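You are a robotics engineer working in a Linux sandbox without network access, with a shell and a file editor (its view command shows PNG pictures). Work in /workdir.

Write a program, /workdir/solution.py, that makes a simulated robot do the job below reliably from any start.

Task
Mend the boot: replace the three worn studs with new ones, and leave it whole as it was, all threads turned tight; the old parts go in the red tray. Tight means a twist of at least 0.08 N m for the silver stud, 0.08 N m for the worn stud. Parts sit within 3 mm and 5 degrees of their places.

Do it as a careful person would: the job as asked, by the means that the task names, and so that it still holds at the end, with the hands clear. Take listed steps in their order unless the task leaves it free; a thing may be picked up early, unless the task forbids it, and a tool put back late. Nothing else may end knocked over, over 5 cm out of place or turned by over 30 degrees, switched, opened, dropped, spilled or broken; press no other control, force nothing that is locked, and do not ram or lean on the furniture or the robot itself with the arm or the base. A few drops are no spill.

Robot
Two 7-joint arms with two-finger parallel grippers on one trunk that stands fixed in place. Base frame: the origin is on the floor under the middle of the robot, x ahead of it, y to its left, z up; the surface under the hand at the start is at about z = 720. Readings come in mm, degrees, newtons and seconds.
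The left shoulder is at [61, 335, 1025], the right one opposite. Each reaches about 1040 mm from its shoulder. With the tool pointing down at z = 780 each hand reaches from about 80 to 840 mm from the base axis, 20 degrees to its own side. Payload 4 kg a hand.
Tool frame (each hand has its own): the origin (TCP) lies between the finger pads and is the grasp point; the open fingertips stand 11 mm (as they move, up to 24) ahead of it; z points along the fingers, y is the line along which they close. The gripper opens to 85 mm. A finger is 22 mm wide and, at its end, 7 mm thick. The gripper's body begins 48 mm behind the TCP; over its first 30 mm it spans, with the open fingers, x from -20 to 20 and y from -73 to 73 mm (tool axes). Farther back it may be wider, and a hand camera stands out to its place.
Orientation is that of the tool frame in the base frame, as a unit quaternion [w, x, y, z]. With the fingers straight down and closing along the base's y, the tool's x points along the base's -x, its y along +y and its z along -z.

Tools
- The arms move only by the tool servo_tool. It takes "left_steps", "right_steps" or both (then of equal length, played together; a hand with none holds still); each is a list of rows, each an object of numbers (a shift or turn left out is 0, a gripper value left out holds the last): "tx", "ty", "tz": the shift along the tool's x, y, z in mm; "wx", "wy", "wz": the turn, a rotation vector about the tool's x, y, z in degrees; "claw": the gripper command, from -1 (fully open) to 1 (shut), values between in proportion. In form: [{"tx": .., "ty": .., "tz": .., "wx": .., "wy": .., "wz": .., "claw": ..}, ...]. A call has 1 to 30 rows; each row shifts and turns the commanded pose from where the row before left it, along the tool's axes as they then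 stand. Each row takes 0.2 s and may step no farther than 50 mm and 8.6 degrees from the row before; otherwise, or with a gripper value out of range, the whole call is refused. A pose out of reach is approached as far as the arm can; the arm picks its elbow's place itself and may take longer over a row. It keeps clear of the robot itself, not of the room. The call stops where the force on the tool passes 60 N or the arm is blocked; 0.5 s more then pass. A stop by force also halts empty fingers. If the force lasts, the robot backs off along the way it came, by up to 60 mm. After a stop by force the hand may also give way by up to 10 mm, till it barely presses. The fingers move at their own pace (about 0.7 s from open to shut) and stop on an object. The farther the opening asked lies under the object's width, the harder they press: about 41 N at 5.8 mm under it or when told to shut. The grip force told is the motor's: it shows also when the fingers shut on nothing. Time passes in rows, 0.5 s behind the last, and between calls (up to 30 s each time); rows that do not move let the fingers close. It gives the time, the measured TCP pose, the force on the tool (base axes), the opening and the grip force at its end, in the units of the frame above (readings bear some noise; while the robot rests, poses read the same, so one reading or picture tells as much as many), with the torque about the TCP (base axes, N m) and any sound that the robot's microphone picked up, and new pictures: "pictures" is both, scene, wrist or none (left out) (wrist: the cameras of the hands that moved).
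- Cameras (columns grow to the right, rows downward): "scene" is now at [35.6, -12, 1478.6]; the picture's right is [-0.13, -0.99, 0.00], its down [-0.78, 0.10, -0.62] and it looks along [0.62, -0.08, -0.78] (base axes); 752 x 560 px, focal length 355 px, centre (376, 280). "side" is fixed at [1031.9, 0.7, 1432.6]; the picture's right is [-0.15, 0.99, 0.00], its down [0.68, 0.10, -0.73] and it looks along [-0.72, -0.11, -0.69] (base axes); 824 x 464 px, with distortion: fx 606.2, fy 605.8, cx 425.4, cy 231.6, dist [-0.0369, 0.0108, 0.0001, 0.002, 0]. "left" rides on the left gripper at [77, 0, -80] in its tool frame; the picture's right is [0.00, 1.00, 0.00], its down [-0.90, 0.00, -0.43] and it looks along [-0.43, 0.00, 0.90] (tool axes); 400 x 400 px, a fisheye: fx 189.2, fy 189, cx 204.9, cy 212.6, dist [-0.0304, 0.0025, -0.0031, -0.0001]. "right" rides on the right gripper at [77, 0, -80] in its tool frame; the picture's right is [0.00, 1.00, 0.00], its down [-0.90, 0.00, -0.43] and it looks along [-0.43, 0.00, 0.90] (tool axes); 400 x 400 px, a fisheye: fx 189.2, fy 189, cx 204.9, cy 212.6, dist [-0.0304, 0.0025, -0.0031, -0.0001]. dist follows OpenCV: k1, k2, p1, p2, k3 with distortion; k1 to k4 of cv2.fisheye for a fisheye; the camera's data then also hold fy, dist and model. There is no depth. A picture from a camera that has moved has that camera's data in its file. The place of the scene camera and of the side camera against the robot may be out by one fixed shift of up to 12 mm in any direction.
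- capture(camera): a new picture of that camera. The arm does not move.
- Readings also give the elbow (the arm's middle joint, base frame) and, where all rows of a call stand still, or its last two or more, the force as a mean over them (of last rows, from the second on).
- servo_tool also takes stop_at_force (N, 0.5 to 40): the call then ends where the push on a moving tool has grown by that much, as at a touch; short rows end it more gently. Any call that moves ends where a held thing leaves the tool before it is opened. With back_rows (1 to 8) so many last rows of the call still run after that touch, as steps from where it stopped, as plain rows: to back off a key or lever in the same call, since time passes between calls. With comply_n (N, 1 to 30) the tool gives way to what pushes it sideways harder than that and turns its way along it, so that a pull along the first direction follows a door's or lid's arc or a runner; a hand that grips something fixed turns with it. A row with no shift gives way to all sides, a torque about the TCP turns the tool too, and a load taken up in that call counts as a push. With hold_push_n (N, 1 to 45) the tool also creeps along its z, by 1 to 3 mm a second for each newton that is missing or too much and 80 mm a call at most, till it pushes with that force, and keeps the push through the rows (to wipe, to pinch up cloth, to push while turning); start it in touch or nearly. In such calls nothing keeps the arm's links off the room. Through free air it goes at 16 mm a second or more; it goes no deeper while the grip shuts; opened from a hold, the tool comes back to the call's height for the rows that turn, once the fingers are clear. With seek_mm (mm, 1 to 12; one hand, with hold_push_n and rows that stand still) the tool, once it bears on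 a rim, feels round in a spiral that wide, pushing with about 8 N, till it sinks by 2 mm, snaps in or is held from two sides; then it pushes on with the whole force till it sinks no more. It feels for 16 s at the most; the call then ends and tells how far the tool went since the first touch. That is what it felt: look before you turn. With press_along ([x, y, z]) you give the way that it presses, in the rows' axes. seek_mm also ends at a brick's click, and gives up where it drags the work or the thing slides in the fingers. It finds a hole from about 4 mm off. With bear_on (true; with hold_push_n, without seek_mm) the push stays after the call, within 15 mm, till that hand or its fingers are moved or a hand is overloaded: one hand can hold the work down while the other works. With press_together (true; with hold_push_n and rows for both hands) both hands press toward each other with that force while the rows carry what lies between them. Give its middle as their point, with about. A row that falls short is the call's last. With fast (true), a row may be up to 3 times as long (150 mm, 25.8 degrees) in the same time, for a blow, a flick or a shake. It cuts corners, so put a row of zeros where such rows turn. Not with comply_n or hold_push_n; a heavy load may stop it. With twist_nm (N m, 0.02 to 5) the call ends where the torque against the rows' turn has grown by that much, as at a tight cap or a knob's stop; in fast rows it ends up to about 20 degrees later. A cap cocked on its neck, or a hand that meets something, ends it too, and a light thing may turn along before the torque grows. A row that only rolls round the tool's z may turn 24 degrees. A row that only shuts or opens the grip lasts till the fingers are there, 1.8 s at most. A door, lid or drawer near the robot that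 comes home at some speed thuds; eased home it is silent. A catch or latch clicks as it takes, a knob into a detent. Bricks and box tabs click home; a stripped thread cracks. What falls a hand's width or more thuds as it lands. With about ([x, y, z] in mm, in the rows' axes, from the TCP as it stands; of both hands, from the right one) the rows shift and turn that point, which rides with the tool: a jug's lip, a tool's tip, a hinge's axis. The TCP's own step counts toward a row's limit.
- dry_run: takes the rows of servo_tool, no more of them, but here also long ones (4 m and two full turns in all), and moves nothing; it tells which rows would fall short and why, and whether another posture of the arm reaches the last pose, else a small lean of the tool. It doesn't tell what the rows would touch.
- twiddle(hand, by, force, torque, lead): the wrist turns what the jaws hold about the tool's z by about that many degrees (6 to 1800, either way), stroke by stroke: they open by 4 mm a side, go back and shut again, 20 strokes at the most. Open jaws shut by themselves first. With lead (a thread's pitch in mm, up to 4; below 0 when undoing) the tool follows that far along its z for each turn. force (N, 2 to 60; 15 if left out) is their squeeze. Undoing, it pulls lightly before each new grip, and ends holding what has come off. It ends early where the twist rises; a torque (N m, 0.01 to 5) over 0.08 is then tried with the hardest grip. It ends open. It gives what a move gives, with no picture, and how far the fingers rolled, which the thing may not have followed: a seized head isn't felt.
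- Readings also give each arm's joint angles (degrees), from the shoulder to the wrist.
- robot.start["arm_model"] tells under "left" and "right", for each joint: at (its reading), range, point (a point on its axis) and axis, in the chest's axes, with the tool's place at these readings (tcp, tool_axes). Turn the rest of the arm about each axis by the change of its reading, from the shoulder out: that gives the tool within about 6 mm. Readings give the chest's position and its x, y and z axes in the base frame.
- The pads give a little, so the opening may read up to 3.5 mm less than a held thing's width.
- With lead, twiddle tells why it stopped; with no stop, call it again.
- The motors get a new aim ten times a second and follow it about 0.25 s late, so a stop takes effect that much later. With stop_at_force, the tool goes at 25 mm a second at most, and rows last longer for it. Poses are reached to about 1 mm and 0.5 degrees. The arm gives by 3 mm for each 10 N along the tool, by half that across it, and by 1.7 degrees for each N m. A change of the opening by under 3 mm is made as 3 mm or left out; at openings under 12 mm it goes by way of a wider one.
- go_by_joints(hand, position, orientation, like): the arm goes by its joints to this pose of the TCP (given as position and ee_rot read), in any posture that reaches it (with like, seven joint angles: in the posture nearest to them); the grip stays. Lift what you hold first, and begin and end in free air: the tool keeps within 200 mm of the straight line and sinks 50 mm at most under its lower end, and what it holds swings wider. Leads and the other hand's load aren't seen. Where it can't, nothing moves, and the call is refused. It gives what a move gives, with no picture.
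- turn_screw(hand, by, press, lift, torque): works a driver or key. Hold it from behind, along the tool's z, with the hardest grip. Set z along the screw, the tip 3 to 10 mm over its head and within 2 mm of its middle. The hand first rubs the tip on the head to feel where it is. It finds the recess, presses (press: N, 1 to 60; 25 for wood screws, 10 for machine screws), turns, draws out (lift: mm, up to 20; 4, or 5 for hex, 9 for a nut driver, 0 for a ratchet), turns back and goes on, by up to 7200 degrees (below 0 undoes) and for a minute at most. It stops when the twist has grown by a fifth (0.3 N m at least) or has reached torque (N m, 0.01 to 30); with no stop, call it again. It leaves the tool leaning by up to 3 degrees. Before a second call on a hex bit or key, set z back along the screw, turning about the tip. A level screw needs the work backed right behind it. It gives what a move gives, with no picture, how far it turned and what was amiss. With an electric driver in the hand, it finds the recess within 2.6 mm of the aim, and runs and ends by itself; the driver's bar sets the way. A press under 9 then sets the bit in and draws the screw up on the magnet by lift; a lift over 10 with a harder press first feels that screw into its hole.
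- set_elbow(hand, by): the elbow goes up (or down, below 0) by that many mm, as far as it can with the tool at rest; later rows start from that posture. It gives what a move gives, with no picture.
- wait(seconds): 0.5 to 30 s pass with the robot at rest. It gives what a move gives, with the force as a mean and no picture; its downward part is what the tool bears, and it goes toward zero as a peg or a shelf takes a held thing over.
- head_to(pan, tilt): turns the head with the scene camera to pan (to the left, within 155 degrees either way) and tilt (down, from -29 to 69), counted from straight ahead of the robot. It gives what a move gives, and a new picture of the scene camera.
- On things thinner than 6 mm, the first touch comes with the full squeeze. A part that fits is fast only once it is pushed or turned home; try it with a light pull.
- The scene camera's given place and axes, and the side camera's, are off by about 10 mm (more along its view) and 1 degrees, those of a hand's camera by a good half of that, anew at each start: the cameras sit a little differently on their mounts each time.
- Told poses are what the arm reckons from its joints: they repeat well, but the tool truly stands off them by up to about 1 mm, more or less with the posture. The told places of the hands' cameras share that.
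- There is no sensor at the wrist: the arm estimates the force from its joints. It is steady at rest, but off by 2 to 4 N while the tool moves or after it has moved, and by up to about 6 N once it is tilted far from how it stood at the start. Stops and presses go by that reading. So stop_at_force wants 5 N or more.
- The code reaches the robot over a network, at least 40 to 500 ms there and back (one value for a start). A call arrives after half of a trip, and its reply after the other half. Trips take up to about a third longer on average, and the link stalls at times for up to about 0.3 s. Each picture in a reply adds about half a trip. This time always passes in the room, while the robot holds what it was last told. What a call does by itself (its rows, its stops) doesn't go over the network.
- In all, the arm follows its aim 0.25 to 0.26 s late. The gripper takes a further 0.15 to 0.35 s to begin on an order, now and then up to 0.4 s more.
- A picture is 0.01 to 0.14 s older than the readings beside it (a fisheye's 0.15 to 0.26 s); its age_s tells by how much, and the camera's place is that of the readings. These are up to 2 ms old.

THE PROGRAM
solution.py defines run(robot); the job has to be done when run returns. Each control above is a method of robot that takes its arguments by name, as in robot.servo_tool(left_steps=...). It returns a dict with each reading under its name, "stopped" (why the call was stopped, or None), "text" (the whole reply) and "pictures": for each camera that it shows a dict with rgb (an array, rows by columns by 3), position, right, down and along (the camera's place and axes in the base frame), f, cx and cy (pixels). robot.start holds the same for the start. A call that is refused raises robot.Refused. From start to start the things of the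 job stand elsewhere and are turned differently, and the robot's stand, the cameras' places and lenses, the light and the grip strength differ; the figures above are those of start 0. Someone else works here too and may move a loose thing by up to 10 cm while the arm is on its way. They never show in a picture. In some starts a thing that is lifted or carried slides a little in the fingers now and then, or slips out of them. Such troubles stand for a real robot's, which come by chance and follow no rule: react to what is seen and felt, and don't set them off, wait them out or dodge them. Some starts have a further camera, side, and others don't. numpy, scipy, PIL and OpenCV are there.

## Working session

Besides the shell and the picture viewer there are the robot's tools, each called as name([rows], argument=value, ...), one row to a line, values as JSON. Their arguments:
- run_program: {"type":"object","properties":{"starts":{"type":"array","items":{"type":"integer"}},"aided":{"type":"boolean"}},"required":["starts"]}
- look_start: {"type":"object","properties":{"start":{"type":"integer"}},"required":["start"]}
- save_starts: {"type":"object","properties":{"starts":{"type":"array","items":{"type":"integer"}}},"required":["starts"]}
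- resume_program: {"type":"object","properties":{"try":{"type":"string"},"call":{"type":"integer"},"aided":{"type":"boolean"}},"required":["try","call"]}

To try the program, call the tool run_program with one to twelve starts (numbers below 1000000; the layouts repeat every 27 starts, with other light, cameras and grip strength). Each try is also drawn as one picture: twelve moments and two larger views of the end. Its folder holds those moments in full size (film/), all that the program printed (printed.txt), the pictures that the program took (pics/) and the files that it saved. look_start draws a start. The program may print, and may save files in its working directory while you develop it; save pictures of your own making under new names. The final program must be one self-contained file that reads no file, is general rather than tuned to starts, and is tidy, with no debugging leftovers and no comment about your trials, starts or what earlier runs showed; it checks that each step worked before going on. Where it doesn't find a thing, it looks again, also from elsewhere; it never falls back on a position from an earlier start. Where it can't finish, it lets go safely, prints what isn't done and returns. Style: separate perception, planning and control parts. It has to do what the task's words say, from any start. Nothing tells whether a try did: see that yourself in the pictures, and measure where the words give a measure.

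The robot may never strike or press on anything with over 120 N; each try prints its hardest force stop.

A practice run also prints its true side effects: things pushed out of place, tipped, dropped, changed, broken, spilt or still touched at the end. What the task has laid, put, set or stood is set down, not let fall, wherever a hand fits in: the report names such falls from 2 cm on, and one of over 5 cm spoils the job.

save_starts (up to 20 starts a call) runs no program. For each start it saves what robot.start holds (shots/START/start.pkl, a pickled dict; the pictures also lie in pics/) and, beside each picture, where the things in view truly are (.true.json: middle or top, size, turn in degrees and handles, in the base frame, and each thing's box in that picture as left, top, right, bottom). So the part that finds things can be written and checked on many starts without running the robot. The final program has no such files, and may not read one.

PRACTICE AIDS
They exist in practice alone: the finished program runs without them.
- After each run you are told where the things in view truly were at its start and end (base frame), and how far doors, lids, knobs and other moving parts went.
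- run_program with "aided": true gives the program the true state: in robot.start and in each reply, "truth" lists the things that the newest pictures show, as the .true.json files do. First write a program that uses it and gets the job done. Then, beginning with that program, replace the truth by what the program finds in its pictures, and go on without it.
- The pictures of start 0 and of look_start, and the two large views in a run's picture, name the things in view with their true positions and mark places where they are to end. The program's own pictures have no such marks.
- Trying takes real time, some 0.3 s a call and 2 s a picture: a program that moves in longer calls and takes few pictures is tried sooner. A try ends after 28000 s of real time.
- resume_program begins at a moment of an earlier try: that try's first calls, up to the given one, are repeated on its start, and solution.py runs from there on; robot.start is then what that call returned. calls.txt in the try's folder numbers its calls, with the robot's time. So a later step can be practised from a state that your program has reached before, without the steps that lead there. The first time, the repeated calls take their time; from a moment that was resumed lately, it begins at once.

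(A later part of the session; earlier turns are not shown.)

```bash
cd /workdir; cat src/00_head.py src/24_stud.py; python dev/rep.py 022
```

```text
"""Mend the boot: change its three worn studs for new ones.

The new studs lie about on their sides. Each is laid on the drilled block, taken from there with a leaning
hand and stood in one of the block's holes, where it can be gripped from above and screwed into the boot.

Parts of this file: measures, geometry, perception, planning, control, and the job itself.
Lengths are in mm, angles in degrees, forces in N; places are in the robot's base frame unless said otherwise.
"""
import functools
import itertools
import math
from collections import Counter
from dataclasses import dataclass, field, replace

import cv2
import numpy as np
from scipy import ndimage
from scipy.optimize import least_squares, minimize
from scipy.spatial.transform import Rotation

# ======================================================================================================
# Measures of the things and of the robot
# ======================================================================================================

TABLE_ABOUT = 720.0                       # the true height is measured on the block
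BOARD_TOP, PLATE_TOP, BLOCK_TOP, SOLE_TOP = 9.0, 17.0, 21.0, 132.0      # above the table

# In the boot's frame: x runs from heel to toe, z is up.
SOLE_WIDTHS = np.array([                  # x, least y, greatest y
    (-144, -9, 7), (-135, -23, 21), (-115, -33, 31), (-90, -35, 33), (-60, -34.5, 29.5), (-20, -36, 24),
    (0, -39, 27), (30, -47, 39), (50, -49.5, 45.5), (80, -46, 46), (100, -39.5, 43), (120, -29, 33),
    (143, -12, 16)])
SOLE = np.vstack([SOLE_WIDTHS[:, [0, 1]], SOLE_WIDTHS[::-1, [0, 2]]])
SOCKETS = np.array([(92, -24.5), (92, 27.5), (35, -31.5), (35, 27.5), (-108, -21), (-108, 21)])
STRIPE = (-37.0, -4.0, 42.7, 8.0)         # boxes: middle x, middle y, half length, half width
PLATE = (0.0, 0.0, 121.0, 52.0)
BLOCK_FROM_BOOT = (150.0, -150.5)         # about; the boot's stand is loose on the board

# In the block's frame.
BLOCK = (0.0, 0.0, 75.0, 45.0)
BOARD = (-150.0, 100.0, 260.0, 165.0)
HOLES = np.array([(x, y, 0.0) for y in (-25, 25) for x in (-50, 0, 50)])

TRAY_HALF = (60.0, 45.0)
TRAY_RIM, TRAY_FLOOR, TRAY_WALL = 22.0, 4.0, 4.0

# A stud's frame: the origin is under the middle of its hexagon, z runs to its tip, x across two flats.
FLATS, CORNERS, HEX_HEIGHT = 17.0, 19.6, 9.0
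PIN_LENGTH, PIN_RADIUS = 5.0, 2.2
CONE = {'new': (8.0, 7.0, 5.0), 'worn': (4.0, 7.3, 6.3)}      # length, radius at the hexagon, at the tip
THREAD_TURN = 1660.0                      # from the thread's mouth to the seat
WORN_STUDS = 3

UPPER_ARM, FOREARM, WRIST_TO_TCP = 420.8, 314.4, 309.5
REACH = 724.0                             # from shoulder to wrist, short of a straight arm
FINGERTIP, PAD_HALF = 24.0, 11.0
FULLY_OPEN = 85.0
CAMERA = (77.0, 0.0, -80.0)               # in tool axes


class Trouble(Exception):
    """A step did not work out."""
# ======================================================================================================
# Perception: studs
# ======================================================================================================

class Shape:
    """A stud's skin as patches (place, normal, area) and its edges as pieces (place, way, two normals)."""

    def __init__(self, kind):
        cone, wide, narrow = CONE[kind]
        self.top = HEX_HEIGHT + cone
        self.middle = np.array([0, 0, (self.top - PIN_LENGTH) / 2])
        patches, edges = [], []
        side = CORNERS / 2
        shares = (np.arange(6) + 0.5) / 6
        for angle in range(0, 360, 60):
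            normal, along = level(angle), level(angle + 90)
            for share in shares:
                foot = FLATS / 2 * normal + (share - 0.5) * side * along
                patches += [(foot + z * HEX_HEIGHT * UP, normal, side * HEX_HEIGHT / 36) for z in shares]
                edges += [(foot, along, normal, -UP), (foot + HEX_HEIGHT * UP, along, normal, UP),
                          (side * level(angle + 30) + share * HEX_HEIGHT * UP, UP, normal, level(angle + 60))]
        self.rounds = [(HEX_HEIGHT, self.top, wide, narrow), (0, -PIN_LENGTH, PIN_RADIUS, PIN_RADIUS)]
        for z0, z1, r0, r1 in self.rounds:
            count, end = round(3 * r0) + 2, np.sign(z1) * UP
            for out in at_height(ring(1, count), 0):
                normal = unit(out + (r0 - r1) / (z1 - z0) * UP)
                patches += [((r0 + s * (r1 - r0)) * out + (z0 + s * (z1 - z0)) * UP, normal,
                             math.pi * (r0 + r1) * abs(z1 - z0) / count / 6) for s in shares]
                for z, inner, outer in ((z0, r0, 8.9), (z1, 0, r1)):
                    steps = np.linspace(inner, outer, math.ceil((outer - inner) / 2) + 1)
                    patches += [((a + b) / 2 * out + z * UP, end, math.pi * (b * b - a * a) / count)
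                                for a, b in zip(steps, steps[1:])]
                edges.append((r1 * out + z1 * UP, np.cross(UP, out), normal, end))
        self.places, self.normals, self.areas = map(np.array, zip(*patches))
        self.edges = tuple(map(np.array, zip(*edges)))

    def outline(self, eye):
        """The pieces of edge, and of the round parts' sides, that an eye sees: (places, ways)."""
        places, ways, first, second = self.edges
        seen = np.maximum(((eye - places) * first).sum(1), ((eye - places) * second).sum(1)) > 0
        places, ways = [places[seen]], [ways[seen]]
        for (z0, z1, r0, r1), side in itertools.product(self.rounds, (-90, 90)):
            out = level(azimuth(eye) + side)
            start, end = r0 * out + z0 * UP, r1 * out + z1 * UP
            shares = np.arange(0.8, abs(z1 - z0), 1.5)[:, None] / abs(z1 - z0)
            places.append(start + shares * (end - start))
            ways.append(0 * shares + unit(end - start))
        places, ways = np.vstack(places), np.vstack(ways)
        seen = ~self.hidden(places, eye)
        return places[seen], ways[seen]

    @staticmethod
    def hidden(places, eye):
        """Which places lie behind the hexagon."""
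        face = np.clip(places[:, 2], 0, HEX_HEIGHT)
        share = (face - places[:, 2]) / (eye[2] - places[:, 2] + 1e-9)
        return (share > 1e-6) & (length(places[:, :2] + share[:, None] * (eye - places)[:, :2]) < 9)


SHAPES = {kind: Shape(kind) for kind in CONE}


@dataclass
class Stud:
    """A stud as it was seen; `pose` is None while only its place is known."""
    kind: str
    middle: np.ndarray
    pose: Pose = None
    score: float = 0.0

    @classmethod
    def at(cls, kind, pose, score=0.0):
        return cls(kind, pose(SHAPES[kind].middle), pose, score)

    @property
    def tilt(self):
        return angle_between(self.pose.z, UP)

    @property
    def heading(self):
        """The azimuth of its tip as it lies, or of a flat as it stands."""
        return azimuth(self.pose.R[:, 1]) - 90


def blueness(view):
    """Steel that mirrors the ceiling is bluer than wood, in any light."""
    return blur(np.log(view.rgb[..., 2] + 6) - np.log(view.rgb[..., 0] + 6), 0.6)


def rustiness(view):
    """About 0 on wood, steel and white, in light or shade, and 0.1 on a worn stud; plain red counts as 0."""
    image = np.log(blur(view.rgb, 0.7) + 6) @ np.float32([1, -1.5, 0.5])
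    image -= np.median(image[view.layer(open_part) > 0])
    return image * (cv2.dilate(image, np.ones((3, 3))) < 0.22)


def darkness(view):
    return -blur(np.log(view.rgb.mean(2) + 6), 0.6)


def not_black(view):
    bright = blur(view.rgb.mean(2), 0.6)
    return np.clip((bright / np.percentile(bright[view.layer(open_part) > 0], 75) - 0.16) / 0.08, 0, 1)


def edge_field(view):
    """Edges as the cosine and sine of twice their normal's angle, scaled by their strength."""
    xx = xy = yy = 0
    for image, weight in ((view.layer(darkness), 1.0), (view.layer(blueness), 2.0)):
        dx, dy = (cv2.Scharr(image, cv2.CV_32F, *order) * weight / 32 for order in ((1, 0), (0, 1)))
        xx, xy, yy = xx + dx * dx, xy + dx * dy, yy + dy * dy
    strength = np.sqrt(xx + yy) + 1e-6
    return np.dstack([xx - yy, 2 * xy]) * (view.layer(open_part) / strength / (strength + 0.08))[..., None]


class Evidence:
    """What one picture tells about a stud near a place.

    On the sole any stud is dark. Elsewhere a worn one is rusty, and a new one shows by the faces that mirror
    the ceiling.
    """

    def __init__(self, view, kind, place, on_sole):
        self.view, self.shape, self.mirrors = view, SHAPES[kind], kind == 'new' and not on_sole
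        feature = darkness if on_sole else blueness if self.mirrors else rustiness
        image = view.layer(feature)

        def values(offsets):
            points = place + offsets.reshape(-1, 2) @ view.camera.R[:, :2].T
            return np.append(view.sample(image, points)[view.shows(points)], view.sample(image, place))

        ground = np.median(values(ring(22, 60)))
        if feature is rustiness:
            ground, contrast = max(ground, 0) + 0.01, 0.05
        else:
            near = values(grid(*[np.arange(-11, 12)] * 2))
            contrast = max(np.percentile(near, 90 if self.mirrors else 70) - ground, 0.15)
        body = np.clip((image - ground) / contrast, 0, 1) * (view.layer(not_black) if self.mirrors else 1)
        self.body = ((body - 0.45) * view.layer(open_part)).astype(np.float32)

    def score(self, pose, shifts=np.zeros((1, 3))):
        """How well a stud at this pose, moved by each of the shifts, explains the picture."""
        view, shape = self.view, self.shape
        eye = pose.local(view.camera.p)
        offsets = (view.project(pose.p + shifts) - view.project(pose.p))[:, None]
        toward = unit(eye - shape.places)
        facing = (toward * shape.normals).sum(1)
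        weights = shape.areas * np.maximum(facing, 0) * ~shape.hidden(shape.places, eye)
        if self.mirrors:
            weights *= np.clip((2 * facing[:, None] * shape.normals - toward) @ pose.R[2] / 0.4 + 0.6, 0, 1)
        used = weights > 0.02
        body = lookup(self.body, view.project(pose(shape.places[used])) + offsets) @ weights[used]
        places, ways = shape.outline(eye)
        pixels = view.project(pose(places))
        steps = view.project(pose(places + 0.5 * ways)) - pixels
        doubled = 2 * np.arctan2(steps[:, 1], steps[:, 0])
        weights = -np.c_[np.cos(doubled), np.sin(doubled)] * length(steps)[:, None] * view.pixel_size(pose.p) * 3
        return (body + 1.5 * (lookup(view.layer(edge_field), pixels + offsets) * weights).sum((1, 2))) / 100


def resting(kind, place, heading, tilt, ground, sunk=False):
    """The pose of a stud with its middle over a place, resting on the ground or sunk into a hole in it."""
    shape = SHAPES[kind]
    R = spin(heading * UP) @ spin([0, tilt, 0])
    lowest = 0 if sunk else (shape.edges[0] @ R[2]).min()
    return Pose(at_height(place[:2] - (R @ shape.middle)[:2], ground - lowest), R)


class StudFit:
    """Fits the pose of a stud near a place to pictures. It rests on the height `ground`, or is sunk in a hole there."""
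    RESTING_TILTS = (91, 111, 35, 0, 180)

    def __init__(self, views, kind, place, bench, ground=None, sunk=False):
        self.kind, self.place, self.sunk = kind, place, sunk
        self.ground = bench.height_at(place) if ground is None else ground
        self.evidence = [Evidence(view, kind, place, bench.on_sole(place)) for view in views]

    def search(self, reach=7.5):
        """The stud that best explains the pictures, of all the ways it may rest."""
        shifts = at_height(grid(*[np.arange(-reach, reach + 0.1, 1.5)] * 2), 0).reshape(-1, 3)
        guesses = []
        for tilt in (0,) if self.sunk else self.RESTING_TILTS:
            for heading in range(0, 60 if tilt % 180 == 0 else 360, 15):
                pose = resting(self.kind, self.place, heading, tilt, self.ground, self.sunk)
                scores = sum(evidence.score(pose, shifts) for evidence in self.evidence)
                guesses.append((scores.max(), *(self.place + shifts[scores.argmax()])[:2], heading, tilt))
        return max((self.polish(*guess[1:]) for guess in sorted(guesses)[-3:]), key=lambda stud: stud.score)

    def follow(self, stud):
        """The stud as it lies now, given that it has kept its tilt and has hardly moved."""
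        return self.polish(*stud.middle[:2], stud.heading, stud.tilt, keep_tilt=True)

    def polish(self, x, y, heading, tilt, keep_tilt=False):
        def pose_of(values):
            dx, dy, turn, tip, lift = np.r_[values, 0, 0][:5]
            return resting(self.kind, np.array([x + dx, y + dy]), heading + 6 * turn, tilt + 6 * tip,
                           self.ground + lift, self.sunk)

        def cost(values):
            pose = pose_of(values)
            straying = 0.02 * (values[3:] ** 2).sum() + max(length(values[:2]) - 4, 0)
            return straying - np.mean([evidence.score(pose)[0] for evidence in self.evidence])

        count = 3 if keep_tilt or tilt % 180 == 0 else 5
        simplex = np.vstack([np.zeros(count), np.eye(count)]) - 0.15
        best = minimize(cost, simplex[0], method='Nelder-Mead', options=dict(initial_simplex=simplex, xatol=0.08, fatol=0.002))
        return Stud.at(self.kind, pose_of(best.x), -best.fun)


def fit_loose_stud(views, kind, place, bench):
    """The stud that lies near a place, on either side of a step, or stands in one of the block's holes there."""
    grounds = {bench.height_at(at) for at in place + at_height([(0, 0), *ring(9, 8)], 0)}
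    stud = max((StudFit(views, kind, at_height(place, ground + 8.5), bench, ground).search(9)
                for ground in grounds if abs(ground - bench.height_at(place)) < 20), key=lambda stud: stud.score)
    hole = min(bench.block(HOLES), key=lambda hole: apart(hole, stud.middle))
    if apart(hole, stud.middle) < 9:
        sunk = StudFit(views, kind, hole + 6 * UP, bench, sunk=True).search(1.5)
        if apart(hole, sunk.middle) < 2.5 and sunk.score > stud.score - 0.1:
            return Stud.at(kind, Pose(hole, sunk.pose.R), sunk.score)
    return stud


def fit_seated_stud(views, kind, socket, bench, reach):
    """The stud that stands in a socket, at any depth of its thread."""
    return max((StudFit(views, kind, socket + (5 + lift) * UP, bench, socket[2] + lift, sunk=True).search(reach)
                for lift in (0, 2.3, 4.6)), key=lambda stud: stud.score)
022_start100 1237 462:T1358 | 811:T1358 | 1183:T1360
022_start101 1290 436:T1359 | 784:T1359 | 834:pick the fingers shut to 0 mm, which is not a stud | 1241:T1360
022_start102 1437 434:T1358 | 451:still_there the stud is no longer where it was | 507:still_there the stud is no longer where it was | 587:pick the fingers shut to 0 mm, which is not a stud | 989:T1359 | 1389:T1359
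022_start103 1250 437:T1328 | 458:pick the fingers shut to 0 mm, which is not a stud | 845:T1360 | 1200:T1349
022_start104 1401 450:T1359 | 822:T1361 | 880:pick the fingers shut to 0 mm, which is not a stud | 1350:T1362
022_start105 1741 342:check_tray the tray is no longer where it was | 554:T1359 | 565:examine the new stud is not where it was seen | 636:still_there the stud is no longer where it was | 714:still_there the stud is no longer where it was | 785:still_there the stud is no longer where it was | 851:examine the new stud is not where it was seen | 1292:T1358 | 1681:T1358
022_start106 1731 524:T1297 | 1104:T1488 | 1164:pick the fingers shut to 0 mm, which is not a stud | 1674:T1358
022_start107 1438 421:T1358 | 901:T1539 | 933:lay_on_block the stud slipped out of the fingers | 1393:T1329
022_start108 1361 489:T1359 | 890:T1359 | 1301:T1360
022_start109 1195 427:T1360 | 769:T1360 | 1146:T1360
022_start110 1350 455:T1360 | 501:still_there the stud is no longer where it was | 918:T1359 | 1298:T1334
022_start111 1472 164:raise_stud the stud slipped out of the fingers | 583:T1329 | 948:T1360 | 980:pick the fingers shut to 0 mm, which is not a stud | 1422:T1359
```

```bash
cd /workdir; ls runs | tail -15; ls runs/022_start105; cat runs/022_start105/trace.txt | cut -c1-200 | sed -n 1,220p
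```

```text
021_start61
021_start83
021_start96
022_start100
022_start101
022_start102
022_start103
022_start104
022_start105
022_start106
022_start107
022_start108
022_start109
022_start110
022_start111
calls.txt
film
film.png
log.pkl
pics
printed.txt
solution.py
trace.txt
>> begin
>> find_bench
  . servo r 1  t 1.0 [370.3, -540.0, 1088.4] F [-0.1, -0.4, -0.2] Mz 0.0 g 85.1 J [-12, 9, 27, 90, -4, 82, -141]  
  . go_by r 0 {'position': [448.73294, -520.31178, 1020.0], 'orientation': [0.0, 0.975577224394438, -0.2196567304747221, 0.0], 'like': [-25.377743861349163, 18.26941718599384, 0.0, 89.29686357662692, 
  . servo l 1  t 10.3 [456.1, -58.7, 1142.6] F [0.1, 0.2, 0.1] Mz -0.06 g 85.1 J [43, 37, -3, 36, 2, 107, 135]  
  . go_by l 0 {'position': [453.66678, 518.88726, 1020.0], 'orientation': [0.0, 0.975577224394438, 0.2196567304747221, 0.0], 'like': [-25.377743861349163, 18.26941718599382, -0.0, 89.29686357662692, -
  = search_boot (0.78, array([ 587., -433.,  852.]))
  . servo r 6  t 21.3 [489.0, -415.3, 976.8] F [1.2, 0.3, -0.9] Mz 0.09 g 85.1 J [-16, 8, -4, 116, 0, 32, 1]  
  = search_boot (0.7, array([ 581., -434.,  852.]))
>> take_stock
>> survey
  . servo r 3  t 24.4 [482.6, -415.9, 976.6] F [0.9, 0.3, -0.5] Mz -0.01 g 85.1 J [-16, 7, -4, 118, 0, 32, 0]  
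  . servo r 7  t 27.4 [387.5, -557.2, 930.6] F [0.5, -0.6, -0.1] Mz 0.01 g 85.1 J [-30, 10, 7, 122, -4, 31, 4]  
  . servo r 11  t 31.2 [393.6, -230.6, 932.6] F [0.1, 0.0, -1.4] Mz 0.1 g 85.1 J [0, 6, -17, 127, 3, 32, -2]  
  . servo r 9  t 34.7 [660.1, -207.6, 924.3] F [-0.7, 0.1, -0.4] Mz 0.03 g 85.1 J [3, 33, -12, 92, 13, 32, -10]  
  . servo r 7  t 37.8 [661.1, -395.5, 925.0] F [0.9, 0.9, -1.2] Mz 0.12 g 85.1 J [-12, 31, -8, 94, 8, 30, -6]  
  . servo r 7  t 40.8 [667.0, -576.8, 925.6] F [0.2, -0.2, -1.9] Mz 0.1 g 85.1 J [-25, 37, -5, 83, 5, 36, -3]  
  . servo r 25  t 47.5 [497.1, -191.5, 938.4] F [0.0, 1.0, -1.0] Mz -0.02 g 85.1 J [-16, 43, -55, 84, 27, 76, 118]  
  . servo r 10  t 51.1 [323.3, -422.5, 938.0] F [0.6, 1.4, -1.8] Mz 0.05 g 85.1 J [-73, 21, -62, 116, 14, 62, 130]  
>> measure_camera
  . servo r 19  t 57.8 [744.5, -303.7, 824.8] F [0.0, 0.0, -1.2] Mz 0.02 g 36.0 J [-8, 69, -38, 38, 36, 81, 109]  
  . servo r 12  t 61.8 [712.6, -300.6, 826.0] F [0.4, 0.7, -1.1] Mz 0.04 g 36.0 J [-7, 61, -26, 51, 24, 72, 30]  
  . servo r 13  t 66.0 [709.7, -268.2, 826.4] F [1.1, 0.3, -1.7] Mz -0.01 g 36.0 J [2, 59, -8, 52, 8, 70, -45]  
  . servo r 12  t 70.1 [741.0, -259.7, 825.6] F [-0.4, 0.8, -2.0] Mz -0.07 g 36.0 J [8, 64, 7, 39, -6, 77, -119]  
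  = fit_block (array([ 735. , -285.8,  741. ]), 90.0, array([ 2.5, -3.6, -3. , -0.3, -0.2, -0.1]))
>> feel_block
  . servo r 5  t 75.1 [735.5, -285.7, 795.2] F [0.7, 1.3, 0.4] Mz 0.0 g 13.9 J [6, 64, 7, 45, -7, 71, -116]  
  . servo r 5 {'stop_at_force': 12} t 77.1 [736.0, -286.2, 779.8] F [0.7, 0.2, -0.1] Mz 0.0 g 13.9 J [6, 65, 7, 45, -7, 70, -117]  
  . servo r 30 {'stop_at_force': 6.0} t 82.0 [734.9, -285.8, 765.1] F [-0.8, 0.0, 0.5] Mz 0.06 g 13.9 J [6, 66, 7, 46, -7, 68, -116] stopped in row 20 (right hand): the force on the tool changed by as
  = touch_down 0.1
  . servo r 3  t 83.6 [735.3, -286.2, 800.2] F [0.1, 0.4, -0.7] Mz -0.05 g 13.9 J [6, 64, 7, 45, -7, 72, -117]  
  = fit_block (array([ 735. , -285.8,  740.9]), 90.0, array([ 2.5, -3.7, -2.9, -0.3, -0.2, -0.1]))
  = search_boot (0.7, array([ 584. , -436. ,  851.9]))
  = fit_block (array([ 735. , -285.8,  740.9]), 90.0, array([ 2.5, -3.7, -2.9, -0.3, -0.2, -0.1]))
  = find_tray (array([ 723.8, -542.1,  728.9]), 23)
  = find_studs ['0.40 new [ 678.9 -281.6  737.5] h-91 t89 s1.31', '0.31 new [ 758.8 -443.3  737.7] h74 t93 s1.34', '0.30 new [ 585.4 -446.4  859.4] h-92 t112 s1.03', '0.30 new [ 585.2 -498.5  859.8] h
  = brownness [ 0.27 -0.01 -0.    0.32  0.23 -0.02]
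>> advance 3
>> stand_new_stud
>> examine new
  . servo r 6  t 101.3 [680.8, -256.3, 797.3] F [-0.4, -0.5, -0.8] Mz 0.03 g 36.0 J [8, 56, 3, 63, -3, 61, -100]  
  . servo r 21  t 107.3 [678.0, -282.1, 796.9] F [-0.5, 1.3, -0.6] Mz 0.04 g 36.0 J [-4, 57, -19, 64, 18, 62, -10]  
  . servo r 22  t 113.4 [713.5, -331.1, 797.6] F [0.1, 0.2, -1.5] Mz -0.01 g 36.0 J [-15, 67, -43, 52, 42, 73, 105]  
  = fit_loose_stud new [ 679.  -281.5  738. ] h-90 t92 s1.41
  = examine new [ 679.  -281.5  738. ] h-90 t92 s1.41
>> pick
  = plan_pick (np.float64(9.5), '[ 673.5 -281.5  754.4] f0 lean0', 36)
  . servo r 23  t 125.6 [673.7, -281.6, 784.0] F [-0.1, 1.5, -0.6] Mz 0.03 g 36.0 J [-4, 58, -17, 65, 17, 60, -15]  
>> still_there
  = follow new [ 678.4 -281.5  737.4] h-89 t92 s1.38
 > descend
  . servo r 7 {'stop_at_force': 14} t 128.6 [673.8, -281.6, 758.2] F [0.4, 0.1, -1.4] Mz -0.01 g 36.0 J [-4, 60, -18, 66, 19, 57, -16]  
  . servo r 2  t 129.9 [673.8, -281.5, 757.1] F [0.1, 1.0, -0.7] Mz -0.03 g 36.0 J [-4, 60, -18, 66, 19, 57, -16]  
  . servo r 2  t 131.4 [673.7, -281.6, 754.9] F [0.0, 0.0, -0.9] Mz -0.04 g 36.0 J [-4, 60, -18, 66, 19, 57, -16]  
  . servo r 1  t 133.1 [673.6, -281.6, 754.7] F [-0.2, -0.4, -1.0] Mz -0.03 g 22.1 J [-4, 60, -18, 66, 19, 57, -16]  
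>> lay_on_block
  = plan_laying [ 739.2 -257.3  766.1] f-140 lean0
  . servo r 25  t 139.5 [738.9, -257.1, 791.2] F [0.2, 1.3, -1.4] Mz 0.02 g 22.1 J [10, 66, 12, 43, -11, 72, -141]  
  . servo r 4 {'stop_at_force': 12} t 141.2 [738.7, -257.0, 777.2] F [0.2, 0.3, -0.3] Mz 0.04 g 22.1 J [10, 66, 12, 44, -12, 71, -142]  
  . servo r 25 {'stop_at_force': 6.0} t 145.4 [738.9, -256.8, 766.7] F [0.9, 0.5, 0.3] Mz 0.07 g 22.1 J [10, 67, 12, 44, -12, 70, -142] stopped in row 16 (right hand): the force on the tool changed by
  = touch_down 0.6
  . servo r 4  t 147.6 [739.2, -257.1, 802.0] F [-0.8, 0.3, -0.6] Mz 0.04 g 31.7 J [10, 65, 12, 42, -12, 73, -142]  
>> examine new
  . servo r 15  t 151.9 [718.3, -242.2, 809.4] F [0.0, 0.8, -1.4] Mz -0.08 g 36.3 J [6, 62, -4, 49, 4, 70, -58]  
  . servo r 16  t 156.8 [722.3, -282.2, 810.1] F [0.2, 1.1, -1.5] Mz 0.1 g 36.3 J [-5, 64, -26, 48, 24, 72, 46]  
  = fit_block (array([ 735.2, -285.7,  740.9]), 90.0, array([ 2.5, -3.7, -2.9, -0.3, -0.2, -0.1]))
  = fit_loose_stud new [ 735.5 -260.9  749.5] h130 t93 s1.27
  = examine new [ 735.5 -260.9  749.5] h130 t93 s1.27
>> raise_stud
  . servo r 19  t 163.9 [723.3, -246.4, 787.5] F [1.4, -1.3, 0.1] Mz 0.07 g 31.7 J [54, 75, 46, 79, 31, 36, -115]  
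>> still_there
  = follow new [ 735.5 -261.   749.5] h128 t93 s1.14
  . servo r 2  t 166.2 [724.2, -245.8, 784.1] F [1.2, -0.9, -0.9] Mz -0.04 g 31.7 J [53, 76, 45, 76, 30, 40, -115]  
  . servo r 2  t 167.5 [724.1, -246.2, 784.6] F [1.5, -1.4, -0.2] Mz 0.02 g 31.7 J [53, 76, 45, 76, 30, 40, -115]  
  . servo r 5 {'stop_at_force': 12} t 169.5 [723.9, -246.1, 766.1] F [0.2, 0.1, -0.7] Mz 0.12 g 31.7 J [53, 78, 44, 75, 31, 40, -117]  
  . servo r 18 {'stop_at_force': 6.0} t 172.3 [724.3, -245.5, 761.9] F [1.0, -1.2, 1.3] Mz 0.08 g 31.7 J [53, 78, 44, 74, 30, 40, -118] stopped in row 10 (right hand): the force on the tool changed by
  = touch_down -0.7
  . servo r 2  t 173.8 [723.5, -246.4, 761.8] F [1.1, -0.2, 0.1] Mz 0.04 g 31.7 J [53, 78, 44, 75, 30, 39, -118]  
  . servo r 2  t 175.1 [723.3, -246.4, 762.7] F [-0.2, -0.9, 0.0] Mz 0.17 g 31.7 J [53, 78, 44, 74, 30, 40, -117]  
  . servo r 2  t 176.4 [723.3, -246.0, 762.6] F [0.0, 0.1, 0.5] Mz 0.08 g 31.7 J [53, 78, 44, 74, 30, 40, -117]  
  . servo r 2  t 177.7 [723.3, -246.0, 762.6] F [-0.1, 0.2, 0.6] Mz 0.06 g 31.7 J [53, 78, 44, 74, 30, 40, -117]  
  . servo r 1  t 179.3 [724.2, -246.5, 762.4] F [0.5, -0.6, -0.7] Mz 0.17 g 19.1 J [53, 78, 44, 75, 30, 39, -118]  
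  . servo r 2  t 180.7 [723.8, -246.0, 792.4] F [0.6, -0.8, 0.3] Mz 0.11 g 19.1 J [53, 75, 45, 76, 31, 40, -115]  
  = plan_standing [ 711.8 -298.6  770.2] f-83 lean28
  . servo r 14  t 184.6 [712.1, -298.7, 790.8] F [-0.3, 0.7, -3.1] Mz -0.02 g 19.1 J [-14, 68, -14, 45, -14, 75, -70]  
 > stand_in_hole
  . servo r 3  t 186.2 [712.9, -305.6, 778.0] F [-1.6, 1.2, -1.7] Mz -0.04 g 19.1 J [-14, 70, -14, 44, -14, 75, -69]  
  . servo r 22 {'stop_at_force': 6.0} t 190.0 [712.8, -305.5, 769.1] F [0.5, 1.8, -0.9] Mz 0.15 g 19.1 J [-14, 71, -14, 44, -14, 75, -69] stopped in row 14 (right hand): the force on the tool changed 
  = touch_down -1.1
  . servo r 3  t 191.5 [712.3, -298.9, 773.2] F [-1.0, 1.2, -1.7] Mz -0.01 g 19.1 J [-14, 70, -14, 44, -14, 74, -69]  
  . servo r 2  t 193.1 [711.5, -298.1, 773.3] F [0.2, 0.9, -1.2] Mz 0.1 g 19.1 J [-14, 70, -14, 45, -14, 74, -70]  
  . servo r 2  t 194.4 [712.5, -298.7, 772.2] F [-0.7, 0.4, -2.2] Mz 0.05 g 19.1 J [-14, 70, -14, 44, -14, 74, -70]  
  . servo r 2  t 195.7 [712.3, -298.4, 773.7] F [-0.7, 1.5, -0.9] Mz 0.06 g 19.1 J [-14, 70, -14, 44, -14, 74, -70]  
  . servo r 18 {'stop_at_force': 6.0} t 199.3 [711.6, -298.6, 767.4] F [-0.7, 1.1, -1.6] Mz 0.12 g 19.1 J [-14, 70, -14, 45, -14, 74, -69] stopped in row 13 (right hand): the force on the tool changed
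  = touch_down -2.8
  . servo r 4  t 201.6 [711.5, -298.6, 802.5] F [-0.6, 1.3, -2.0] Mz 0.11 g 31.7 J [-14, 68, -14, 44, -14, 77, -70]  
>> examine new
  . servo r 9  t 204.9 [694.8, -267.0, 806.9] F [0.1, 1.6, 0.2] Mz 0.0 g 35.6 J [3, 58, -6, 58, 5, 64, -59]  
  . servo r 16  t 209.8 [697.3, -307.2, 806.8] F [1.1, 1.6, -1.4] Mz 0.1 g 35.6 J [-10, 61, -30, 57, 28, 68, 42]  
  = fit_block (array([ 735. , -285.7,  740.9]), 90.1, array([ 2.5, -3.7, -2.9, -0.3, -0.2, -0.1]))
  = fit_loose_stud new [ 710.  -285.7  746.9] h45 t0 s1.34
  = examine new [ 710.  -285.7  746.9] h45 t0 s1.34
>> inspect_socket 3
  . servo r 12  t 215.2 [540.7, -420.5, 911.6] F [0.0, 1.4, -1.1] Mz 0.1 g 35.6 J [-32, 36, -34, 89, 22, 62, 45]  
  . servo r 18  t 220.6 [547.0, -379.0, 912.2] F [-0.5, 0.9, -0.4] Mz 0.11 g 35.6 J [-8, 32, -3, 90, 2, 59, -63]  
  = empty_socket False
  = fit_seated_stud worn [ 557.6 -400.6  855.9] h30 t0 s2.38
  = plan_turning (0, -157, 143)
>> remove_worn 3
>> reach_stud 1
  . servo r 10  t 225.9 [557.9, -400.4, 907.7] F [-0.3, 0.8, -1.3] Mz 0.07 g 24.8 J [-2, 34, 10, 87, -7, 60, -107]  
 > descend
  . servo r 7 {'stop_at_force': 14} t 228.2 [557.9, -400.1, 881.2] F [0.4, 0.5, -0.5] Mz 0.04 g 24.8 J [-2, 35, 10, 89, -7, 56, -107]  
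  . servo r 2  t 229.6 [558.1, -400.2, 880.7] F [0.2, 1.3, -1.0] Mz 0.07 g 24.8 J [-2, 35, 10, 89, -7, 56, -107]  
  . servo r 2  t 230.9 [558.1, -400.2, 880.8] F [0.3, 1.3, -1.1] Mz 0.06 g 24.8 J [-2, 35, 10, 89, -7, 56, -107]  
  . servo r 2  t 232.3 [557.7, -401.2, 880.8] F [0.4, 0.3, -0.4] Mz 0.08 g 24.8 J [-2, 35, 10, 89, -7, 56, -106]  
  . servo r 2  t 233.6 [557.7, -401.2, 880.9] F [0.9, 0.2, -1.1] Mz 0.05 g 24.8 J [-2, 35, 10, 89, -7, 56, -106]  
  . servo r 2  t 234.9 [557.2, -399.4, 877.7] F [-0.2, 1.4, -0.7] Mz 0.04 g 24.8 J [-2, 36, 10, 90, -7, 55, -106]  
 > unscrew
  . servo r 24  t 241.1 [557.6, -400.7, 878.9] F [-0.4, 2.3, -14.0] Mz 0.13 g 16.8 J [-39, 49, -57, 88, 43, 67, 116]  
  . servo r 3  t 242.7 [557.6, -400.7, 878.9] F [-0.1, 1.8, -13.7] Mz 0.15 g 16.8 J [-39, 49, -57, 88, 43, 68, 116]  
  . servo r 1  t 243.8 [557.6, -400.7, 878.9] F [-2.6, 1.2, -1.8] Mz 0.15 g 16.8 J [-39, 49, -57, 88, 43, 67, 116]  
  = comes_free False
  . servo r 29  t 251.0 [557.6, -400.7, 877.8] F [0.9, 0.6, -1.3] Mz 0.06 g 25.7 J [4, 36, 20, 90, -14, 56, -137]  
  . servo r 27  t 257.8 [557.6, -401.0, 879.2] F [-0.1, 2.1, -13.5] Mz -0.06 g 16.8 J [-39, 49, -57, 88, 43, 67, 116]  
  . servo r 3  t 259.3 [557.6, -401.0, 879.3] F [-0.1, 1.6, -13.1] Mz -0.06 g 16.8 J [-39, 49, -57, 88, 43, 68, 116]  
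  . servo r 1  t 260.5 [557.5, -401.0, 879.3] F [-2.8, 1.1, -1.2] Mz -0.04 g 16.8 J [-39, 49, -57, 88, 43, 67, 116]  
  = comes_free False
  . servo r 29  t 267.4 [557.6, -400.5, 878.0] F [0.4, 0.7, -0.9] Mz 0.08 g 25.7 J [4, 36, 20, 90, -14, 56, -137]  
  . servo r 27  t 274.1 [557.3, -400.9, 879.0] F [0.3, 2.8, -14.4] Mz 0.01 g 16.8 J [-39, 48, -56, 88, 43, 67, 117]  
  . servo r 3  t 275.7 [557.4, -400.9, 879.1] F [0.8, 1.7, -14.1] Mz 0.0 g 16.8 J [-39, 48, -56, 88, 43, 67, 117]  
  . servo r 1  t 276.8 [557.4, -400.9, 879.1] F [-1.9, 1.2, -1.8] Mz 0.01 g 16.8 J [-39, 48, -56, 88, 43, 67, 117]  
  = comes_free False
  . servo r 29  t 283.9 [557.7, -400.6, 877.8] F [0.3, 0.9, -1.6] Mz 0.04 g 25.7 J [5, 36, 21, 90, -15, 57, -136]  
  . servo r 27  t 290.9 [557.4, -400.8, 878.8] F [-1.6, 2.1, -12.1] Mz 0.01 g 16.8 J [-39, 48, -55, 88, 42, 66, 118]  
  . servo r 3  t 292.5 [557.4, -400.8, 878.8] F [-1.3, 1.3, -12.0] Mz 0.01 g 16.8 J [-39, 48, -55, 88, 42, 66, 117]  
  . servo r 1  t 293.6 [557.4, -400.7, 878.8] F [-3.7, 1.0, 0.2] Mz 0.02 g 16.8 J [-39, 48, -55, 88, 42, 66, 117]  
  = comes_free False
  . servo r 29  t 300.8 [557.4, -400.9, 877.9] F [0.8, 0.3, -1.3] Mz -0.01 g 25.7 J [5, 36, 21, 90, -15, 56, -137]  
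  . servo r 27  t 307.7 [557.4, -400.7, 878.6] F [-1.1, 3.5, -13.9] Mz 0.06 g 16.8 J [-39, 48, -56, 88, 42, 67, 117]  
  . servo r 3  t 309.3 [557.4, -400.7, 878.6] F [-0.4, 3.0, -13.6] Mz 0.09 g 16.8 J [-39, 48, -56, 88, 42, 67, 117]  
  . servo r 1  t 310.4 [557.4, -400.6, 878.6] F [-2.6, 2.6, -1.3] Mz 0.07 g 16.8 J [-39, 48, -56, 88, 42, 67, 117]  
  = comes_free False
  . servo r 29  t 317.5 [557.6, -400.2, 877.9] F [-0.1, 0.5, -0.7] Mz -0.02 g 25.7 J [5, 36, 22, 90, -15, 57, -136]  
  . servo r 27  t 324.3 [557.5, -401.0, 883.2] F [-0.3, 0.7, -1.1] Mz 0.01 g 16.8 J [-39, 48, -56, 88, 42, 67, 118]  
  . servo r 3  t 325.8 [557.5, -400.8, 883.1] F [-0.4, 0.9, -1.1] Mz 0.02 g 16.8 J [-38, 48, -55, 88, 42, 67, 117]  
  . servo r 5 {'stop_at_force': 9} t 327.8 [557.7, -401.2, 893.4] F [-0.6, 0.4, -2.4] Mz -0.06 g 16.8 J [-39, 47, -56, 87, 41, 68, 118]  
  . servo r 1  t 329.0 [557.4, -401.1, 893.1] F [-0.5, 0.4, -2.2] Mz -0.06 g 16.8 J [-39, 47, -56, 87, 41, 68, 118]  
  = comes_free True
>> put_in_tray
>> look_in_tray
  . servo r 30  t 336.4 [678.5, -470.1, 861.2] F [0.3, 0.9, -1.1] Mz 0.06 g 16.8 J [-16, 54, -7, 56, 6, 70, -47]  
  . servo r 2  t 337.8 [678.5, -470.1, 861.2] F [0.4, 1.3, -1.0] Mz 0.06 g 16.8 J [-16, 54, -7, 56, 6, 70, -47]  
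  = find_tray (array([ 723.4, -542.4,  728.9]), 23)
  = tray_contents []
  = plan_drop [ 754.8 -529.3  759.4] f23 lean0
  . servo r 12  t 342.6 [754.7, -529.4, 799.2] F [0.8, 0.2, -0.9] Mz 0.04 g 16.8 J [-20, 73, -19, 26, 18, 80, 34]  
>> check_tray
  = tray_contents None
!! check_tray the tray is no longer where it was
!! put_in_tray the tray is no longer where it was
!! remove_worn the tray is no longer where it was
!! advance the tray is no longer where it was
>> recover stray
  . servo r 2 {'stop_at_force': 15} t 345.7 [755.3, -529.3, 829.1] F [0.7, 0.8, -1.2] Mz 0.04 g 16.8 J [-19, 73, -19, 22, 18, 85, 35]  
>> take_stock
>> survey
  . servo r 16  t 350.2 [484.0, -415.8, 977.4] F [1.9, 0.2, -0.8] Mz 0.11 g 16.8 J [-30, 9, -21, 116, 6, 33, -5]  
  . servo r 7  t 353.3 [388.1, -557.5, 932.0] F [0.9, 0.5, -0.4] Mz 0.17 g 16.8 J [-43, 11, -10, 121, 4, 31, -3]  
  . servo r 11  t 357.2 [395.1, -230.7, 933.5] F [0.8, 0.0, -0.5] Mz 0.12 g 16.8 J [-17, 7, -36, 126, 9, 33, -8]  
  . servo r 9  t 360.7 [660.4, -206.6, 924.8] F [0.9, 1.2, -1.3] Mz 0.06 g 16.8 J [-4, 34, -23, 92, 24, 33, -19]  
  . servo r 7  t 363.9 [661.3, -396.2, 924.6] F [0.6, 0.1, -1.3] Mz 0.14 g 16.8 J [-19, 33, -19, 94, 20, 31, -16]  
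  . servo r 7  t 367.0 [667.2, -576.6, 924.8] F [0.7, 0.3, -0.8] Mz 0.19 g 16.8 J [-32, 38, -16, 82, 17, 36, -12]  
  . servo r 25  t 373.8 [496.7, -192.0, 938.1] F [0.3, 0.5, -0.6] Mz 0.04 g 16.8 J [-20, 48, -66, 84, 35, 80, 112]  
  . servo r 10  t 377.6 [323.4, -423.0, 938.3] F [0.5, 0.5, -0.6] Mz 0.04 g 16.8 J [-80, 31, -78, 116, 25, 66, 115]  
  = search_boot (0.74, array([ 584. , -436. ,  851.9]))
  = fit_block (array([ 735.3, -285.7,  740.9]), 90.0, array([ 2.5, -3.7, -2.9, -0.3, -0.2, -0.1]))
  = find_tray (array([ 723.4, -540.8,  728.9]), 22)
  = find_studs ['0.29 new [ 710.9 -287.1  750.8] h150 t35 s0.93', '0.27 new [ 758.1 -443.4  739.1] h85 t37 s1.16', '0.24 new [ 491.8 -331.2  737.4] h-38 t90 s0.98', '0.04 [ 619. -482.  860.]', '0.04 [
>> clear_stray
>> put_in_tray
>> look_in_tray
  . servo r 29  t 396.2 [678.4, -468.9, 860.6] F [0.3, 1.5, -0.4] Mz -0.01 g 16.8 J [-17, 54, -11, 56, 10, 71, -49]  
  = find_tray (array([ 724.3, -542.5,  728.9]), 23)
  = tray_contents []
  = plan_drop [ 692.9 -555.7  759.4] f23 lean0
  . servo r 12  t 401.1 [693.1, -555.0, 799.6] F [0.8, 0.0, -1.7] Mz -0.09 g 16.8 J [-28, 66, -26, 46, 25, 73, 31]  
>> check_tray
  = tray_contents [[702.0, -587.0, 741.0]]
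  . servo r 2  t 403.0 [693.1, -555.6, 789.3] F [0.0, 1.0, -1.0] Mz 0.11 g 16.8 J [-28, 66, -26, 46, 25, 72, 32]  
  . servo r 5 {'stop_at_force': 12} t 405.0 [693.4, -555.6, 770.2] F [0.6, 1.5, -1.5] Mz 0.04 g 16.8 J [-28, 68, -26, 46, 25, 70, 32]  
  . servo r 25 {'stop_at_force': 6.0} t 409.0 [693.7, -555.2, 759.7] F [-0.8, 1.0, 0.6] Mz -0.07 g 16.8 J [-28, 69, -25, 47, 25, 69, 31] stopped in row 15 (right hand): the force on the tool changed b
  = touch_down 0.3
>> check_tray
  = tray_contents [[716.0, -580.0, 741.0], [690.0, -557.0, 741.0], [704.0, -522.0, 741.0]]
  . servo r 4  t 411.7 [693.4, -555.0, 795.2] F [0.7, -0.2, -0.9] Mz 0.08 g 25.7 J [-28, 66, -26, 46, 25, 72, 32]  
>> advance 3
>> inspect_socket 3
  . servo r 17  t 416.7 [554.4, -426.7, 912.0] F [0.5, 1.3, -1.9] Mz 0.02 g 35.6 J [-37, 41, -44, 86, 30, 66, 74]  
  . servo r 17  t 421.8 [534.8, -387.9, 912.0] F [1.2, -0.1, -0.5] Mz 0.07 g 35.6 J [-16, 31, -14, 91, 8, 59, -32]  
  = empty_socket (array([ 557.3, -401. ,  851.9]), array([1.1, 0.2, 0. ]))
  = plan_turning (0, -158, 142)
>> bring_new 3
>> examine new
  . servo r 12  t 426.0 [685.9, -279.6, 805.9] F [-0.1, 0.8, -1.1] Mz 0.03 g 35.6 J [-2, 57, -15, 61, 14, 64, -28]  
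  . servo r 16  t 430.9 [711.5, -311.0, 805.7] F [0.5, 0.8, -0.8] Mz 0.03 g 35.6 J [-12, 65, -38, 53, 36, 72, 75]  
  = fit_block (array([ 735.1, -285.9,  740.9]), 90.0, array([ 2.5, -3.7, -2.9, -0.3, -0.2, -0.1]))
  = fit_loose_stud new [ 710.1 -285.9  746.9] h-20 t0 s1.47
  = examine new [ 710.1 -285.9  746.9] h-20 t0 s1.47
  . servo r 8  t 435.3 [709.8, -286.4, 796.1] F [0.1, 0.5, -1.4] Mz 0.1 g 29.7 J [-12, 67, -44, 53, 42, 72, 106]  
 > descend
  . servo r 7 {'stop_at_force': 14} t 437.6 [710.5, -286.5, 770.4] F [1.1, 0.5, -0.3] Mz -0.01 g 29.7 J [-11, 69, -43, 54, 42, 70, 105]  
  . servo r 2  t 439.0 [710.6, -286.5, 769.3] F [0.1, 0.8, -0.7] Mz -0.01 g 29.7 J [-11, 69, -43, 54, 42, 70, 105]  
  . servo r 2  t 440.3 [710.2, -286.1, 769.2] F [1.3, 0.9, -1.1] Mz -0.04 g 29.7 J [-11, 69, -43, 54, 42, 70, 106]  
  . servo r 2  t 441.7 [710.5, -286.5, 766.5] F [0.4, 1.3, -0.7] Mz 0.01 g 29.7 J [-11, 69, -42, 54, 42, 70, 106]  
  . servo r 1  t 443.2 [710.6, -286.6, 766.7] F [0.6, 1.9, -0.5] Mz 0.03 g 16.8 J [-11, 69, -42, 54, 42, 70, 105]  
  . servo r 14  t 447.0 [556.9, -400.6, 917.9] F [1.6, 0.8, -1.5] Mz -0.01 g 16.8 J [-38, 45, -55, 85, 38, 71, 120]  
  . servo r 3  t 448.6 [557.4, -400.4, 897.5] F [-1.4, 0.4, -0.9] Mz -0.05 g 16.8 J [-38, 46, -54, 86, 39, 68, 120]  
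 > start_thread
  . servo r 2  t 450.0 [557.1, -400.4, 893.4] F [0.8, 0.6, -0.7] Mz -0.06 g 16.8 J [-38, 46, -54, 87, 39, 67, 119]  
```

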